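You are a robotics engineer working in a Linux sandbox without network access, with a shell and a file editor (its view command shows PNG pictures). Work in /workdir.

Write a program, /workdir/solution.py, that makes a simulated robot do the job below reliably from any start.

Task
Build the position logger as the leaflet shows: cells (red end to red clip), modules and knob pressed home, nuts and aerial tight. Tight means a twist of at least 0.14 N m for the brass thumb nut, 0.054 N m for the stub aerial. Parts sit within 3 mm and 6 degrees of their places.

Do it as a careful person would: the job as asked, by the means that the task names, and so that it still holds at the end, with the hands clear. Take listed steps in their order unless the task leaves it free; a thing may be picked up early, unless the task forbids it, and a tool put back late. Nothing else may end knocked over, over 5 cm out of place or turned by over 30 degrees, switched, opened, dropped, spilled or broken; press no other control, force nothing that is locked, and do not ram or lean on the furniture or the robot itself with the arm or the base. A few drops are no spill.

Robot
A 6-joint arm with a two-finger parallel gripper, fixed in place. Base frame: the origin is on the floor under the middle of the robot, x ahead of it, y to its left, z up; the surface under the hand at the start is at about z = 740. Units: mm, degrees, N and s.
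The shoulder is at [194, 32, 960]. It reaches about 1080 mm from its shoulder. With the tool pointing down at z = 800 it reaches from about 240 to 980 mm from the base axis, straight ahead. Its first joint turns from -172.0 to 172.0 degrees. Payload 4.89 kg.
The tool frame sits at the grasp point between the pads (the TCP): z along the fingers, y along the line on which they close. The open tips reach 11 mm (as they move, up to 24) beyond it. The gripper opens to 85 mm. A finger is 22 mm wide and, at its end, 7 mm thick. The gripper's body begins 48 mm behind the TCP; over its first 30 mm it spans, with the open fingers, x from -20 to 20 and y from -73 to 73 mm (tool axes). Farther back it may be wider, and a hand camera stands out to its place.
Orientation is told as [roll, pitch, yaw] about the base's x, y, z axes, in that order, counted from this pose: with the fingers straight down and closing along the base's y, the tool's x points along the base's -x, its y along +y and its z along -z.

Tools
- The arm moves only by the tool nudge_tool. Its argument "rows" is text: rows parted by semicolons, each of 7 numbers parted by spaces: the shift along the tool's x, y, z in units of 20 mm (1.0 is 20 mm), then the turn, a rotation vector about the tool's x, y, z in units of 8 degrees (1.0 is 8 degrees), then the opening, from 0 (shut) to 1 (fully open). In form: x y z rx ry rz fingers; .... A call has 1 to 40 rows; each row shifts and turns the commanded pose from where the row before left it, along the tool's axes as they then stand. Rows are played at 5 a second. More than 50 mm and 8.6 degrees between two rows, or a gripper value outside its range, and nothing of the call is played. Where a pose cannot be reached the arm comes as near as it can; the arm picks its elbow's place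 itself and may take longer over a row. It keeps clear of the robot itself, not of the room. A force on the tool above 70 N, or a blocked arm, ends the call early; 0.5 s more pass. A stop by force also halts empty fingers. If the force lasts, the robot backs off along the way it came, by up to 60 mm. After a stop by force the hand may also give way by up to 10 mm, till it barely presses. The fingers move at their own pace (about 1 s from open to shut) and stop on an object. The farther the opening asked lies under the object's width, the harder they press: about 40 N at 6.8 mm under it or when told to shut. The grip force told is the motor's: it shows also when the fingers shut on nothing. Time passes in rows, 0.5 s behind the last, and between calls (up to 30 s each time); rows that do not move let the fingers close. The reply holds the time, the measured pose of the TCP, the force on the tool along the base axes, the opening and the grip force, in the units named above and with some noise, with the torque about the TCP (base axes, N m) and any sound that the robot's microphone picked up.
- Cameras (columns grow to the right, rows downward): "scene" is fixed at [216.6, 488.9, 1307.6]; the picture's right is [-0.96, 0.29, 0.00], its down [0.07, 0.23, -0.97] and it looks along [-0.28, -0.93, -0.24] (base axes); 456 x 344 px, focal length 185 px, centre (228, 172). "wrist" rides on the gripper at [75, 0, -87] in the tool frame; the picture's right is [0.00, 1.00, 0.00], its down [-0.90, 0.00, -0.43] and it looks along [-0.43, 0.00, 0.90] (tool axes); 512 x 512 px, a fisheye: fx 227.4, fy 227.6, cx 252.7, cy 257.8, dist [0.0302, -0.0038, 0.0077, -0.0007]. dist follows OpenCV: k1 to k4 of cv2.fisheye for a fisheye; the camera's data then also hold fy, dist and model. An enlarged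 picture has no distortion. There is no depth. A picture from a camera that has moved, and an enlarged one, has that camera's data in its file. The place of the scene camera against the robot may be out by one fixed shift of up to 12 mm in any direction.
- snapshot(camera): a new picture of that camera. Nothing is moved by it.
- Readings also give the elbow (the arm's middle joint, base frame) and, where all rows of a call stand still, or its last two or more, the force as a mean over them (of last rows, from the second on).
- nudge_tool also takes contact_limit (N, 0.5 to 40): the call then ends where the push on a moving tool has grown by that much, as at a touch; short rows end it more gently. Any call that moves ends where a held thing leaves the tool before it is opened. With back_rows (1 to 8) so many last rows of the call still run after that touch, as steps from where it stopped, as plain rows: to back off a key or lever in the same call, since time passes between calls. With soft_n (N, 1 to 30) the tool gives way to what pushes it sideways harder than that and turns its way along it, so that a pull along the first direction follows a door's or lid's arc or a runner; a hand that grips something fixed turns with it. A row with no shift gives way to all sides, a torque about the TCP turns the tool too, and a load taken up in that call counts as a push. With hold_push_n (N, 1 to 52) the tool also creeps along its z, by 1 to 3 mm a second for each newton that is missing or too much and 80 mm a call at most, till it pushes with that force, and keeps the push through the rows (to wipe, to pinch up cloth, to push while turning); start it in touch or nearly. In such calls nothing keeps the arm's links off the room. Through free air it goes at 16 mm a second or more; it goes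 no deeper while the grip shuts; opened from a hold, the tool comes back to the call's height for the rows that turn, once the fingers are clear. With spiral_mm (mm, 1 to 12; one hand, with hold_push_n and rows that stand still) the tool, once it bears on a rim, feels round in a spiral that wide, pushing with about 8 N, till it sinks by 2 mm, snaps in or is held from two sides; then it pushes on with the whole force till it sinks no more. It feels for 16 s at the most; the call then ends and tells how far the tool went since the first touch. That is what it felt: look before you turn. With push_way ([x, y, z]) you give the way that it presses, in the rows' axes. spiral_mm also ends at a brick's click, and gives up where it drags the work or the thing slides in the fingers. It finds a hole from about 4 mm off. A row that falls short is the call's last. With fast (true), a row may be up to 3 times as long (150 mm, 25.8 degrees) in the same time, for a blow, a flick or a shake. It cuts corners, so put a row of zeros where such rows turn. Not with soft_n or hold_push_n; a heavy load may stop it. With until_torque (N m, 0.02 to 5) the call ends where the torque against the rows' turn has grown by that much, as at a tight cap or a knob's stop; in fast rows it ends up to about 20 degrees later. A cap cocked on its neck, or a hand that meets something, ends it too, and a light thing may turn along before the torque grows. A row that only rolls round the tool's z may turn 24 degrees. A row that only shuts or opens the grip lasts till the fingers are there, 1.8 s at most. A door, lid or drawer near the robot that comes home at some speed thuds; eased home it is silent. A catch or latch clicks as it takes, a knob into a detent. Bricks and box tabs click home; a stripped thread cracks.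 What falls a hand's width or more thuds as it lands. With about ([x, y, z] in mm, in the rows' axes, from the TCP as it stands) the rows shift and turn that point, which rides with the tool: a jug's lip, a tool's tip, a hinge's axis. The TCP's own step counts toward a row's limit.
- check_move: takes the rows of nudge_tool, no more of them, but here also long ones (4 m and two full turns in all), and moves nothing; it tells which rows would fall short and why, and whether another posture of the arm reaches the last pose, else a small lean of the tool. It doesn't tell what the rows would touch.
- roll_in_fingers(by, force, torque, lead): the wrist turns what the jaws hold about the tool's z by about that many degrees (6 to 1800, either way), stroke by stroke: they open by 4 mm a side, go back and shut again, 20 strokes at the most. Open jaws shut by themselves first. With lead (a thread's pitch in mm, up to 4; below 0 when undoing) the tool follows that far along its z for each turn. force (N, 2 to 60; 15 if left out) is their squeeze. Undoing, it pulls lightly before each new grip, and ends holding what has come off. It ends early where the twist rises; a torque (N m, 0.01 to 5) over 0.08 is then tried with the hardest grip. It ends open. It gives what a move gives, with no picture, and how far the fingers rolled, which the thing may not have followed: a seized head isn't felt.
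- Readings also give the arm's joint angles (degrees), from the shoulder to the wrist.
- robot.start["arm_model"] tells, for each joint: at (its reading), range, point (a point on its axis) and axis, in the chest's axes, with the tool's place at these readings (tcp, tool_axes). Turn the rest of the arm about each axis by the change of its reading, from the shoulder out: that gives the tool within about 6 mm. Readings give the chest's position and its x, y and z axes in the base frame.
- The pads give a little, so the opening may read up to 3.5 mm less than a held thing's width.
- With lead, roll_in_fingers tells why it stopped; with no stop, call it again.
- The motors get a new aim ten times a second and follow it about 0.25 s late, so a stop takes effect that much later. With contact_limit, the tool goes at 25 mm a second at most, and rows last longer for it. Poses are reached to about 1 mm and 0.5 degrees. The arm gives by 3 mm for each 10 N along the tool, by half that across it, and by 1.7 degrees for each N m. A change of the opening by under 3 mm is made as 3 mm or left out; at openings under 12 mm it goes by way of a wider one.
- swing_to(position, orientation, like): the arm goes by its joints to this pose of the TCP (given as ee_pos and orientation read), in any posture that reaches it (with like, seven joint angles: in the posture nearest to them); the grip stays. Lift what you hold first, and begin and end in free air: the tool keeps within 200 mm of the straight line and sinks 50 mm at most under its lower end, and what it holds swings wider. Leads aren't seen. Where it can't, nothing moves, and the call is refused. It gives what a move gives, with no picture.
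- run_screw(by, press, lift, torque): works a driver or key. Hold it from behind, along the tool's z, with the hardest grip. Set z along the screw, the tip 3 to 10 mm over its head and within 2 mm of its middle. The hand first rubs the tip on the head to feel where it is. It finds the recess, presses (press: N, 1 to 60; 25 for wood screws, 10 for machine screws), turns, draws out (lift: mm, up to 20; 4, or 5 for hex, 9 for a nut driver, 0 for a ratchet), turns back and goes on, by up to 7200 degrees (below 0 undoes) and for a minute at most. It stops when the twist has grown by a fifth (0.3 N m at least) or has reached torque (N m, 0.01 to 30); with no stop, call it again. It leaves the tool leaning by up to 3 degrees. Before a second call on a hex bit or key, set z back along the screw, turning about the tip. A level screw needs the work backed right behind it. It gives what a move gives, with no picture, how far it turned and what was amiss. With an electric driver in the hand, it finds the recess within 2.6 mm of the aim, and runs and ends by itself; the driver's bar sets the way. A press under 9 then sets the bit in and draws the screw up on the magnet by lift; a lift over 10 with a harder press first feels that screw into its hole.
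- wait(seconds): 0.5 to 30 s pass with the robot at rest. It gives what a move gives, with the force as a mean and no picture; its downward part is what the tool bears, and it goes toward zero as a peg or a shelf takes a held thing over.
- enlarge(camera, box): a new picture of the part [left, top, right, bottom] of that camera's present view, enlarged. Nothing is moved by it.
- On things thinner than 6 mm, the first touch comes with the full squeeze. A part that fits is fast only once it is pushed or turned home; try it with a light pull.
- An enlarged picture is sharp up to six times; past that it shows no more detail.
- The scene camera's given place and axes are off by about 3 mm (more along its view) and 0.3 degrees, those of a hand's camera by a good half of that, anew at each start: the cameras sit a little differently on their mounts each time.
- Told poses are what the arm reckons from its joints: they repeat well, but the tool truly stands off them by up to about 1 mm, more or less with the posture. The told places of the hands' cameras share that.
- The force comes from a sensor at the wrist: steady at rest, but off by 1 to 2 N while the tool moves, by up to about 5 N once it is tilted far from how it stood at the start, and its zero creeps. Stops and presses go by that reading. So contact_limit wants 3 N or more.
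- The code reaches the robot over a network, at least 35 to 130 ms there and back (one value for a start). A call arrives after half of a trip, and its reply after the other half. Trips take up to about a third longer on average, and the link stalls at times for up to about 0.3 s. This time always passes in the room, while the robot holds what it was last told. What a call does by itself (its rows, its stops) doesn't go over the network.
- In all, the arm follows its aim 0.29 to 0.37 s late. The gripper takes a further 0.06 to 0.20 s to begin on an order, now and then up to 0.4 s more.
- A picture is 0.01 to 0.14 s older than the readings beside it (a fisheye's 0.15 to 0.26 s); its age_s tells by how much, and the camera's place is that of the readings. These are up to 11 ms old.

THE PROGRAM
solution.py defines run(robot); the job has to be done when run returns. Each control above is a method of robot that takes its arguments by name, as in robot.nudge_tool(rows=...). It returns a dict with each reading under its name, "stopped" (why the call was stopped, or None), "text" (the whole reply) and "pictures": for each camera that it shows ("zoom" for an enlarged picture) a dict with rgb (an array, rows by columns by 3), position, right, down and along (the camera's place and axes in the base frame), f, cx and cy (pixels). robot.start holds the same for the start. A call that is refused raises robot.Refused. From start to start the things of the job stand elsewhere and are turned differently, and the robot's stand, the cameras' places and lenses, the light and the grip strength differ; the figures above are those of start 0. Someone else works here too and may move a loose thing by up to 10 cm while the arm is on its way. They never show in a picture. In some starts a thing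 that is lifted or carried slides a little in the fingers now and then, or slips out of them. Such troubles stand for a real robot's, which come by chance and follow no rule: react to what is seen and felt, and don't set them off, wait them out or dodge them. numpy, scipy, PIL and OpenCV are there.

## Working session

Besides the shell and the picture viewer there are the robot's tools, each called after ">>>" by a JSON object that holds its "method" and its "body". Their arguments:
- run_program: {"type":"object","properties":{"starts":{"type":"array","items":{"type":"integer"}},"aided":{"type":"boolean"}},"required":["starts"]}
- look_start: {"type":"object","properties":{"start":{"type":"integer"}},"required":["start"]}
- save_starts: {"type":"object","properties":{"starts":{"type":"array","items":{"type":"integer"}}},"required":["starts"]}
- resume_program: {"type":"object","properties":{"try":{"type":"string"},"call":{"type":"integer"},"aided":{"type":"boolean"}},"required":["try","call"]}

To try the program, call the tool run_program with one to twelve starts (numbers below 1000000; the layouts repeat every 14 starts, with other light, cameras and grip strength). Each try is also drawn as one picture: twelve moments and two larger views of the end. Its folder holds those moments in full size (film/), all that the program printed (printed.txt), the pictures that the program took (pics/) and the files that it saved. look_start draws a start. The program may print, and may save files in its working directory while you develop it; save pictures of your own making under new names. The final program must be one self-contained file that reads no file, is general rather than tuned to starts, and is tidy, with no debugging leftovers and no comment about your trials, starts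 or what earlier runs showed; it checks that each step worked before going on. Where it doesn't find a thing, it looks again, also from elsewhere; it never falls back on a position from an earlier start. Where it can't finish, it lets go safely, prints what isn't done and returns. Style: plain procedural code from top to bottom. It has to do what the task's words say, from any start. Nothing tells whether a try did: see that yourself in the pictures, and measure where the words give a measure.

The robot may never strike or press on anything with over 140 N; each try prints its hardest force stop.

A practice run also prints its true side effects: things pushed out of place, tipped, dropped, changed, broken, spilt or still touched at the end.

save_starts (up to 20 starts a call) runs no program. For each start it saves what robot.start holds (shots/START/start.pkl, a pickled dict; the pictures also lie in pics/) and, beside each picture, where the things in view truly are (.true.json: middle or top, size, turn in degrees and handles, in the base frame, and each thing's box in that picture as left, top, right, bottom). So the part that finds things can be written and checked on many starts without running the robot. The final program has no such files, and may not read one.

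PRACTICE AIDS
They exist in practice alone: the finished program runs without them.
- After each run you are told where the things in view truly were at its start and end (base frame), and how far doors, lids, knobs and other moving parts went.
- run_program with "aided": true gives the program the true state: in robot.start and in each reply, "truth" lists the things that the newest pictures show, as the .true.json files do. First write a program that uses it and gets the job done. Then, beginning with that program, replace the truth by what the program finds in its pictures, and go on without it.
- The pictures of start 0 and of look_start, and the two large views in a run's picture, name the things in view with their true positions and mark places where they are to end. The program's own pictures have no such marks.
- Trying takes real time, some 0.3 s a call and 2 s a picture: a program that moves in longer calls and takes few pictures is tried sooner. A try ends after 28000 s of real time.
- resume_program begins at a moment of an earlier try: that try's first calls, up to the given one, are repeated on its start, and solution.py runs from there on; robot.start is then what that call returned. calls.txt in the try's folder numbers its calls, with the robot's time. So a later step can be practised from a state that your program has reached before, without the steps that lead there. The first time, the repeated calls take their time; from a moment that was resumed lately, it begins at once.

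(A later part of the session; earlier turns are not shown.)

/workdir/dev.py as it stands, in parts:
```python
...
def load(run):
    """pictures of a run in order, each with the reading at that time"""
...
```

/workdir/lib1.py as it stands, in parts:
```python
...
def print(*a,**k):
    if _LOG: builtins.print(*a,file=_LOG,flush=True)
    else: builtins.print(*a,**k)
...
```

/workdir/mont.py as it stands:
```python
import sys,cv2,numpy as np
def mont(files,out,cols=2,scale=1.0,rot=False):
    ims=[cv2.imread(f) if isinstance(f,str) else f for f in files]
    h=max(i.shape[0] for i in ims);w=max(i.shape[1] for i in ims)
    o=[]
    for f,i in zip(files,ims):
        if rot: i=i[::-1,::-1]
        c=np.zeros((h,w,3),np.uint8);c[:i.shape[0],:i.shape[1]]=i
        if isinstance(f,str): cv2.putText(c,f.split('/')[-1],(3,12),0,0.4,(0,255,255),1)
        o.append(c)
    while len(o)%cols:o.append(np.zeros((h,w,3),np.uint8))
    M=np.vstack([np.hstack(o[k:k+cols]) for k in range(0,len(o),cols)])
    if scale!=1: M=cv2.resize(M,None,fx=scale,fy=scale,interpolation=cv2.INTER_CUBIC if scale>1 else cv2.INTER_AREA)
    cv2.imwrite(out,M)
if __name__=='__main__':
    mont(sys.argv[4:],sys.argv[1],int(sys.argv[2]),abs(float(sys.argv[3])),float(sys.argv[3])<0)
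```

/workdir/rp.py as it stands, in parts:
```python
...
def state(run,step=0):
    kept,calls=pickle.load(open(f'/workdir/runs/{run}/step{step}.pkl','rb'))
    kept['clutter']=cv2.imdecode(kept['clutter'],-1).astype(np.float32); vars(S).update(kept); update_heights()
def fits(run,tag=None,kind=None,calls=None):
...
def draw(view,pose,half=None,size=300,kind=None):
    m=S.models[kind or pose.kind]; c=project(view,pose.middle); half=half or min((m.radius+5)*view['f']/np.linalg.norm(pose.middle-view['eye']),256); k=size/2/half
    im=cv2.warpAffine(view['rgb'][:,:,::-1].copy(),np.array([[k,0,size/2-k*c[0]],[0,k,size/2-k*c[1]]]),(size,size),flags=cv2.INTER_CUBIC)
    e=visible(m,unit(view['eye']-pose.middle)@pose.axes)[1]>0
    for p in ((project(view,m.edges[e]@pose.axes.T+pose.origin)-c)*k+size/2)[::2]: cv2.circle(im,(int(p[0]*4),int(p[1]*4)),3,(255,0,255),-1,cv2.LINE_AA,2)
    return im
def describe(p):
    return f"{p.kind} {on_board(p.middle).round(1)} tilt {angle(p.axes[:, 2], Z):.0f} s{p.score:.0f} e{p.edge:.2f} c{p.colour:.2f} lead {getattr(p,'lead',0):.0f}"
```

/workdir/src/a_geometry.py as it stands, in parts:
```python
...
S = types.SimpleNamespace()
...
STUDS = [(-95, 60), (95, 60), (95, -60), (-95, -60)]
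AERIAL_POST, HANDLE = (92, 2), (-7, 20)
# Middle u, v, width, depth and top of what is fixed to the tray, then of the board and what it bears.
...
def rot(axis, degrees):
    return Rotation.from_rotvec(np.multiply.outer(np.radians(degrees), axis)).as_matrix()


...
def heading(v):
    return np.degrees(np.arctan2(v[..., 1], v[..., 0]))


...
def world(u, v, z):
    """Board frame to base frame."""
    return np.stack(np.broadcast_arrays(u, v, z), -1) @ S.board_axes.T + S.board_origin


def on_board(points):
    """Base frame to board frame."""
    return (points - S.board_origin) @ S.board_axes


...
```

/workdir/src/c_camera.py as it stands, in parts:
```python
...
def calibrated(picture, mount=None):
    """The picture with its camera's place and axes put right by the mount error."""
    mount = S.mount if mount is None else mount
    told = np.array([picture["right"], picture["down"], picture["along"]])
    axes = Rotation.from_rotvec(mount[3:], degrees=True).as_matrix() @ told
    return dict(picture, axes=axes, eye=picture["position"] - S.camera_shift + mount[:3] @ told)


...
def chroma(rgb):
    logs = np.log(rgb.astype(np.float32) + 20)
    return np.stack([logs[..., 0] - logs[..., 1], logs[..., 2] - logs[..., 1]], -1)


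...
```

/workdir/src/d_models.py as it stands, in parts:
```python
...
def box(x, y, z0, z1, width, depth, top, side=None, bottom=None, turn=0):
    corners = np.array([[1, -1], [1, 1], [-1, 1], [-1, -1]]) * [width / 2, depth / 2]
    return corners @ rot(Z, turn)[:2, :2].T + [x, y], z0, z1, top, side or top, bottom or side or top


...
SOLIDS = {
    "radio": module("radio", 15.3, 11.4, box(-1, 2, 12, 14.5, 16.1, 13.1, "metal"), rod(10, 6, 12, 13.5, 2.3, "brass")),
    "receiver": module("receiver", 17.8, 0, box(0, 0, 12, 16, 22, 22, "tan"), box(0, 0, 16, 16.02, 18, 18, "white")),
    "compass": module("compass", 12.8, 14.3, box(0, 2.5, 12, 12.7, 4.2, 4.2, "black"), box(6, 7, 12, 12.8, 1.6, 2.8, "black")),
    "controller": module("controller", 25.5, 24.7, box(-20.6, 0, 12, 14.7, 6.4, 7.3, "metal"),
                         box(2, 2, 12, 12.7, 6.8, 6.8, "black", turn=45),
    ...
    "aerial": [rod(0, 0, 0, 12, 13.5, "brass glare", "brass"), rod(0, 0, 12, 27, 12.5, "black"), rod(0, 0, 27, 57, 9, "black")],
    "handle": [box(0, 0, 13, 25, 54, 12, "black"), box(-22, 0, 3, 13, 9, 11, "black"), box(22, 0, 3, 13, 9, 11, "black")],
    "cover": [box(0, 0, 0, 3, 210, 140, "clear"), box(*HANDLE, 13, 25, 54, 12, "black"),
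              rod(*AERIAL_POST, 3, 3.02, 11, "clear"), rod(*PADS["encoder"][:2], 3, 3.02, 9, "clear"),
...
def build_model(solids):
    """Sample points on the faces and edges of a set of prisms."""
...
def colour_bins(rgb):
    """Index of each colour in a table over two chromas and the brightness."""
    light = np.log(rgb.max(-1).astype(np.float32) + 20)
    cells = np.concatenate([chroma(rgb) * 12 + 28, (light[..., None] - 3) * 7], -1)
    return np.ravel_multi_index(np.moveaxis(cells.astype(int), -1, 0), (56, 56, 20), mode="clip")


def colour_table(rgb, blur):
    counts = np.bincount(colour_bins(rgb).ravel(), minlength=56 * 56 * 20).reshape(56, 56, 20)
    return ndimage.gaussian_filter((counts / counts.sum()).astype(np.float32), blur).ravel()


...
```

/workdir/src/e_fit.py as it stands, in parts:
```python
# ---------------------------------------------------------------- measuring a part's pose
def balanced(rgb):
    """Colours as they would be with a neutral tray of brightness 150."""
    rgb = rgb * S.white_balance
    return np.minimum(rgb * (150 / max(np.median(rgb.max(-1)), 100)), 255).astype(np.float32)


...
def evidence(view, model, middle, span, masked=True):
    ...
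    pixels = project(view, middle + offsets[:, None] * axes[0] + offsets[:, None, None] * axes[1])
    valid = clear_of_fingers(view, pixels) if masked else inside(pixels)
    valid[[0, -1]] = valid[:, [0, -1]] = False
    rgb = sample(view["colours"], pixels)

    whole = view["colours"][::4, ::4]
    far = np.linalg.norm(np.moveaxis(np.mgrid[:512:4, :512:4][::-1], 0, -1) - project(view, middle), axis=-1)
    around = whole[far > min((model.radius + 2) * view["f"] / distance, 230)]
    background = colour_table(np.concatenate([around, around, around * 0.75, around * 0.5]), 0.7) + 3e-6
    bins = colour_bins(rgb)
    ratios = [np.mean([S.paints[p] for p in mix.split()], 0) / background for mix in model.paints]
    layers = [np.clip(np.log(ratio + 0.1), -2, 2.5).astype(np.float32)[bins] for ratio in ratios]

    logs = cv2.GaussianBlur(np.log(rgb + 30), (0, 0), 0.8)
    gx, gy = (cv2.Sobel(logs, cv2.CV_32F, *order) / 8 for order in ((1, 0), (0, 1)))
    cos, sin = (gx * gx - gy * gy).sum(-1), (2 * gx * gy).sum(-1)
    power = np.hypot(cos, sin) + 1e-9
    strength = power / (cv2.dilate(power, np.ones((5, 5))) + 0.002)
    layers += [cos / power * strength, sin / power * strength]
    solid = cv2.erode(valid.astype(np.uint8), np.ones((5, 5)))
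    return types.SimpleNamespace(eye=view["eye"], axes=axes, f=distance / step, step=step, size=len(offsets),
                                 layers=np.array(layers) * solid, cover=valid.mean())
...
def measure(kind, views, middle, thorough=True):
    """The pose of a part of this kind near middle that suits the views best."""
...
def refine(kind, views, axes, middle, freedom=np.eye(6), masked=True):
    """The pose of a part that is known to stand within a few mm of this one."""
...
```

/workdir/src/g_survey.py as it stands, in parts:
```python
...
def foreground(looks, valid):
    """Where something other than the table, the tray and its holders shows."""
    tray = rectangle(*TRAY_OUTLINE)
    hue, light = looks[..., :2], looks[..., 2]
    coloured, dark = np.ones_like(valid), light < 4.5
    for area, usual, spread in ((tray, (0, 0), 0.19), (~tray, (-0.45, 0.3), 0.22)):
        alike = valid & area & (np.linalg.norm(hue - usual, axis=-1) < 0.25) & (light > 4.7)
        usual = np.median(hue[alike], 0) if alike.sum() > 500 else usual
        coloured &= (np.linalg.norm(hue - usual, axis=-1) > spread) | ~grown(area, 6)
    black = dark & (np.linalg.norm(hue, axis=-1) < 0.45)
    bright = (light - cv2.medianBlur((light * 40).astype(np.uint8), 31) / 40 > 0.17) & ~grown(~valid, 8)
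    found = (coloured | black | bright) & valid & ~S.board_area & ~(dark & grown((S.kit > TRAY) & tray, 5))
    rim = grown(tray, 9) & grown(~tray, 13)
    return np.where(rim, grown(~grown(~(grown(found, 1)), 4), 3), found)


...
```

View /workdir/v/m.jpg

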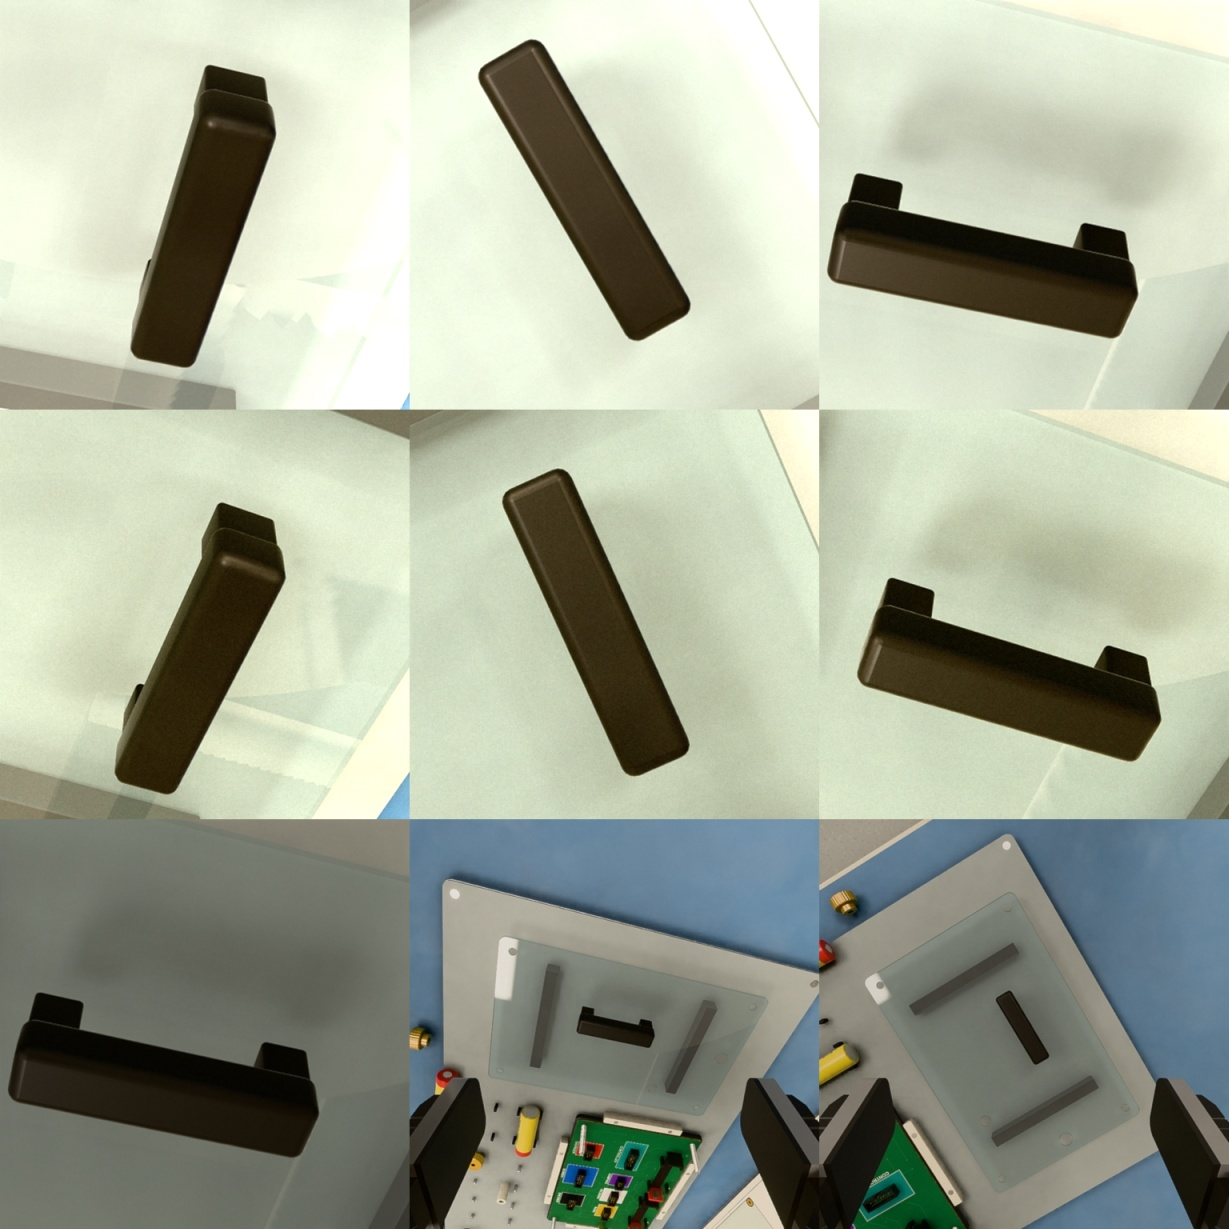

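```bash
cd /workdir && python - <<'E'
s=open('src/e_fit.py').read()
old=s[s.index("    background = colour_table(np.concatenate([around, around,"):s.index("    logs = cv2.GaussianBlur(np.log(rgb + 30)")]
new='''    hues = chroma(around)
    bare = (around.max(-1) > 95) & (np.minimum(np.linalg.norm(hues, axis=-1), np.linalg.norm(hues - TABLE_HUE, axis=-1)) < 0.3)
    background, ground = (colour_table(np.concatenate([c, c, c * 0.75, c * 0.5]), 0.7) + 3e-6
                          for c in (around, np.r_[around[bare], [[150, 150, 150]]]))
    bins = colour_bins(rgb)
    likelihoods = [np.mean([S.paints[p] for p in mix.split()], 0) for mix in model.paints]
    ratios = [np.maximum(like / background, np.minimum(like / ground, 3)) for like in likelihoods]
    layers = [np.clip(np.log(ratio + 0.1), -2, 2.5).astype(np.float32)[bins] for ratio in ratios]

'''
s=s.replace(old,new)
s=s.replace('''def balanced(rgb):''','''TABLE_HUE = (-0.45, 0.3)


def balanced(rgb):''')
open('src/e_fit.py','w').write(s)
s=open('src/g_survey.py').read()
s=s.replace("(~tray, (-0.45, 0.3), 0.22)","(~tray, TABLE_HUE, 0.22)")
open('src/g_survey.py','w').write(s)
E
cat > t19.py <<'E'
from rp import *
G=[f for run,calls in (('014_start1',[90]),('014_start2',[278,443])) for f in fits(run,calls=calls)]
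def mk(p): return [box(0,0,p[2],25,p[0],p[1],'black'),box(-p[3],0,3,p[2],p[4],p[5],'black'),box(p[3],0,3,p[2],p[4],p[5],'black')]
def ev(p):
    S.models['handle']=build_model(mk(p)); t=0; out=[]
    for f in G:
        ax=rot(Z,heading(f.pose.axes[:,0]))
        q=refine('handle',f.views,ax,f.pose.middle,np.eye(6)[[0,1,2,5]]); t+=q.edge; out.append(q)
    return t/len(G),out
p=np.array([56,12,13,22,9,11.]); best,o=ev(p); print(best)
for st in (1.5,1,0.5):
  for i in range(6):
    for d in (st,-st):
        q=p.copy(); q[i]+=d; e,oo=ev(q)
        if e>best: best,p,o=e,q,oo
  print(p,best,[describe(q) for q in o])
mont([draw(v,q) for f,q in zip(G,o) for v in f.views],'v/m.jpg',3,1.2)
E
time python t19.py
```

```text
0.4531372749686103
[56.  13.5 14.5 22.   9.   9.5] 0.5097039564814887 ['handle [-186.9  -65.1  772.4] tilt 0 s1697 e0.53 c2.19 lead 0', 'handle [-237.3  -64.8  772.9] tilt 0 s871 e0.51 c0.84 lead 0', 'handle [-237.4  -64.9  773.3] tilt 0 s1036 e0.49 c1.16 lead 0']
[56.  13.5 15.5 22.   9.   8.5] 0.5636001224739806 ['handle [-186.9  -65.3  772.3] tilt 0 s1767 e0.59 c2.22 lead 0', 'handle [-237.3  -64.9  772.9] tilt 0 s944 e0.56 c0.86 lead 0', 'handle [-237.3  -64.9  773.2] tilt 0 s1110 e0.54 c1.20 lead 0']
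[56.5 13.5 16.  22.   9.   8.5] 0.5767495519746232 ['handle [-186.9  -65.1  772.2] tilt 0 s1824 e0.61 c2.28 lead 0', 'handle [-237.3  -64.7  772.7] tilt 0 s987 e0.58 c0.90 lead 0', 'handle [-237.3  -64.7  773.1] tilt 0 s1142 e0.55 c1.22 lead 0']
real	0m22.905s
user	0m23.127s
sys	0m0.220s
```

View /workdir/v/m.jpg

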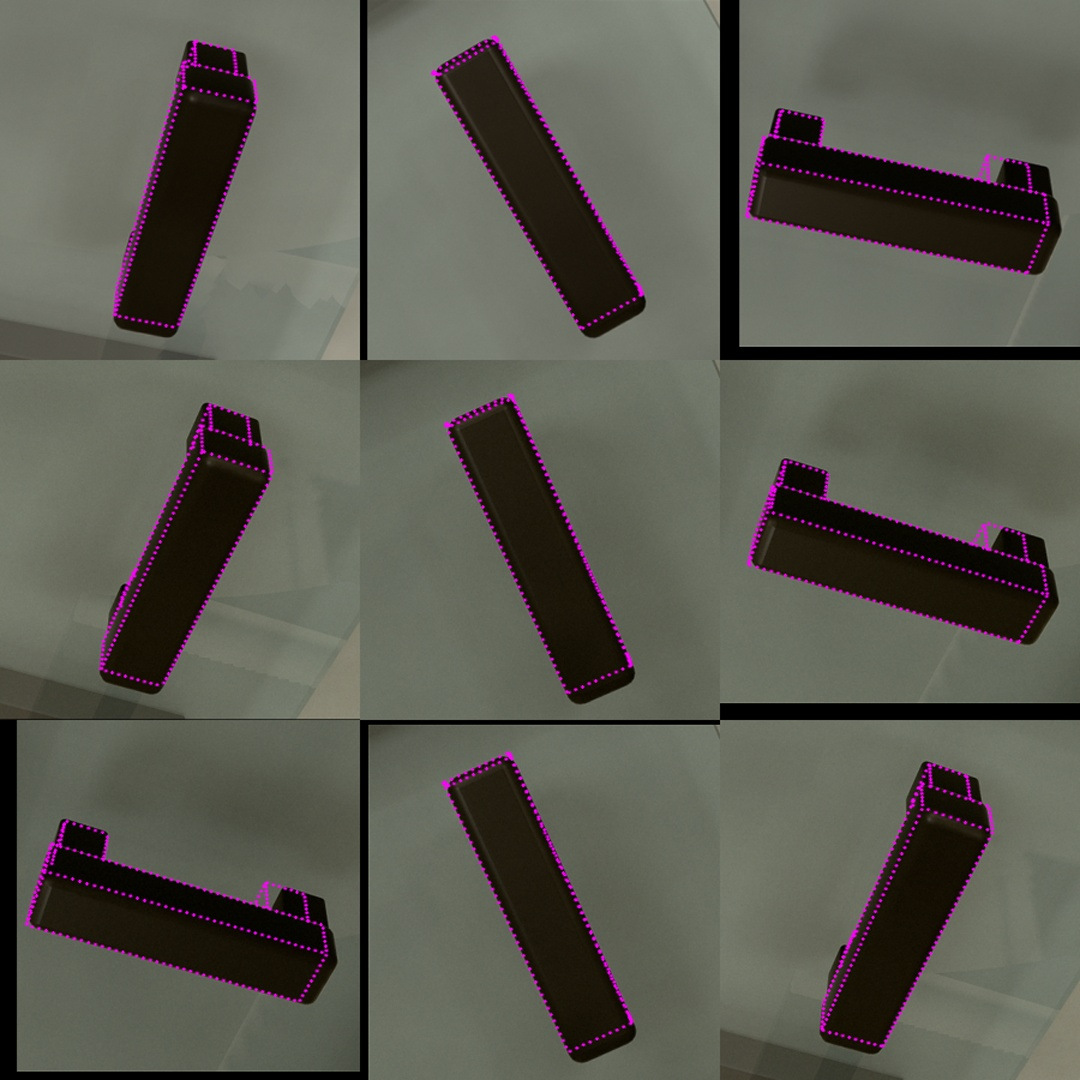

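```bash
cd /workdir && sed -i 's/p=np.array(\[56,12,13,22,9,11.\])/p=np.array([60,14,15,24,9,10.5])/; s/for st in (1.5,1,0.5)/for st in (1,0.5,0.5)/' t19.py && python t19.py
```

```text
0.5325939261244884
[60.  14.  16.  24.   9.   9.5] 0.5861625046080432 ['handle [-186.9  -63.6  772.1] tilt 0 s1942 e0.61 c2.22 lead 0', 'handle [-237.2  -62.9  772.6] tilt 0 s1188 e0.59 c1.07 lead 0', 'handle [-237.3  -63.1  773. ] tilt 0 s1335 e0.56 c1.35 lead 0']
[59.5 13.5 16.  24.   9.5  9. ] 0.6165920503693966 ['handle [-186.9  -63.6  772.2] tilt 0 s2015 e0.65 c2.32 lead 0', 'handle [-237.3  -63.1  772.8] tilt 0 s1247 e0.61 c1.14 lead 0', 'handle [-237.3  -63.2  773.1] tilt 0 s1384 e0.59 c1.41 lead 0']
[59.5 13.5 16.  24.   9.   8.5] 0.6182305049855191 ['handle [-186.9  -63.7  772.2] tilt 0 s2001 e0.65 c2.33 lead 0', 'handle [-237.3  -63.   772.7] tilt 0 s1241 e0.61 c1.15 lead 0', 'handle [-237.3  -63.2  773.1] tilt 0 s1379 e0.59 c1.42 lead 0']
```

View /workdir/v/m.jpg

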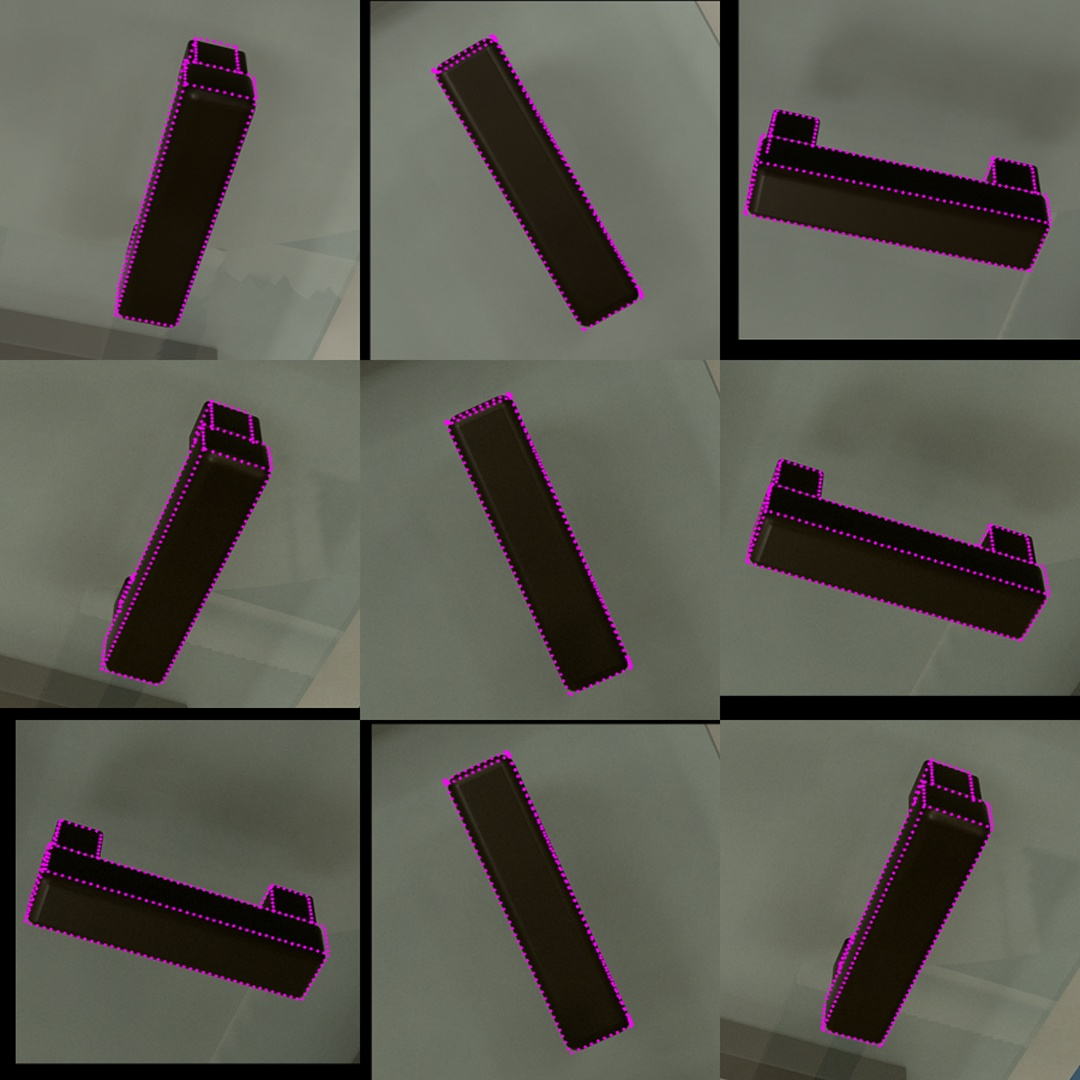

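```bash
cd /workdir && cat >> rp.py <<'E'
def shots(run):
    d=f'/workdir/runs/{run}'
    files=sorted(glob.glob(d+'/pics/*_zoom.json'),key=lambda f:int(os.path.basename(f).split('_')[0]))
    calls=[int(l.split()[0]) for l in open(d+'/calls.txt') if 'enlarge' in l]
    return dict(zip(calls[::-1],files[::-1]))
def view_of(run,call):
    f=shots(run)[call]; j={k:np.array(v) for k,v in json.load(open(f)).items()}
    return calibrated(dict(j,f=float(j['f']),cx=float(j['cx']),cy=float(j['cy']),rgb=cv2.imread(f[:-5]+'.png')[:,:,::-1].copy()))
E
python - <<'E'
s=open('/workdir/src/d_models.py').read()
s=s.replace('''"handle": [box(0, 0, 13, 25, 54, 12, "black"), box(-22, 0, 3, 13, 9, 11, "black"), box(22, 0, 3, 13, 9, 11, "black")],''','''"handle": [box(0, 0, 14.5, 23.5, 59.5, 13.5, "black"), box(-24, 0, 3, 14.5, 9.5, 9.5, "black"), box(24, 0, 3, 14.5, 9.5, 9.5, "black")],''')
s=s.replace('box(*HANDLE, 13, 25, 54, 12, "black")','box(*HANDLE, 14.5, 23.5, 59.5, 13.5, "black")')
open('/workdir/src/d_models.py','w').write(s)
E
sed -i 's/AERIAL_POST, HANDLE = (92, 2), (-7, 20)/AERIAL_POST, HANDLE = (92, 2), (-8.5, 22)/' src/a_geometry.py
cat > t20.py <<'E'
from rp import *
run='014_start1'; state(run)
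V=[view_of(run,c) for c in (92,94,96)]
f=next(fits(run,calls=[90])); h=measure('handle',f.views,world(-239,-56.5,757.8)); print(describe(h), on_board(h.origin), heading(h.axes[:,0]))
planar = np.eye(6)[[0, 1, 2, 5]]
level = rot(Z, heading(h.axes[:, 0]))
T=[refine("cover", V, turn, h.middle - turn @ [*HANDLE, 0], planar) for turn in (level, level @ rot(Z, 180))]
for t in T: print(describe(t),on_board(t.origin),heading(t.axes[:,0]),(h.origin-t.origin)@t.axes)
t=max(T,key=lambda p:p.edge)
SOLIDS['plate']=SOLIDS['cover'][:1]+SOLIDS['cover'][2:]
p=refine('plate',V,t.axes,t.origin+1.5*Z,planar); print(describe(p),on_board(p.origin),heading(p.axes[:,0]),(h.origin-p.origin)@p.axes)
mont([draw(v,t,size=700,half=200) for v in V[:2]],'v/m.jpg',2,1)
E
python t20.py
```

```text
handle [-237.3  -62.9  773.3] tilt 0 s1420 e0.66 c1.43 lead 7 [-237.29  -62.85  761.59] -179.8922757997037
cover [-259.2  -72.1  774.8] tilt 0 s63 e0.07 c0.54 lead 0 [-259.2   -72.13  763.01] -178.4288340529376 [-8.71 22.15 -1.42]
cover [-215.3  -55.6  774.3] tilt 0 s3870 e0.37 c1.13 lead 0 [-215.32  -55.63  762.55] 0.0735725578411966 [-7.21 21.97 -0.95]
plate [-215.5  -55.7  764.2] tilt 0 s2538 e0.33 c0.95 lead 0 [-215.49  -55.67  762.65] 0.03973935437787821 [-7.19 21.8  -1.06]
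```

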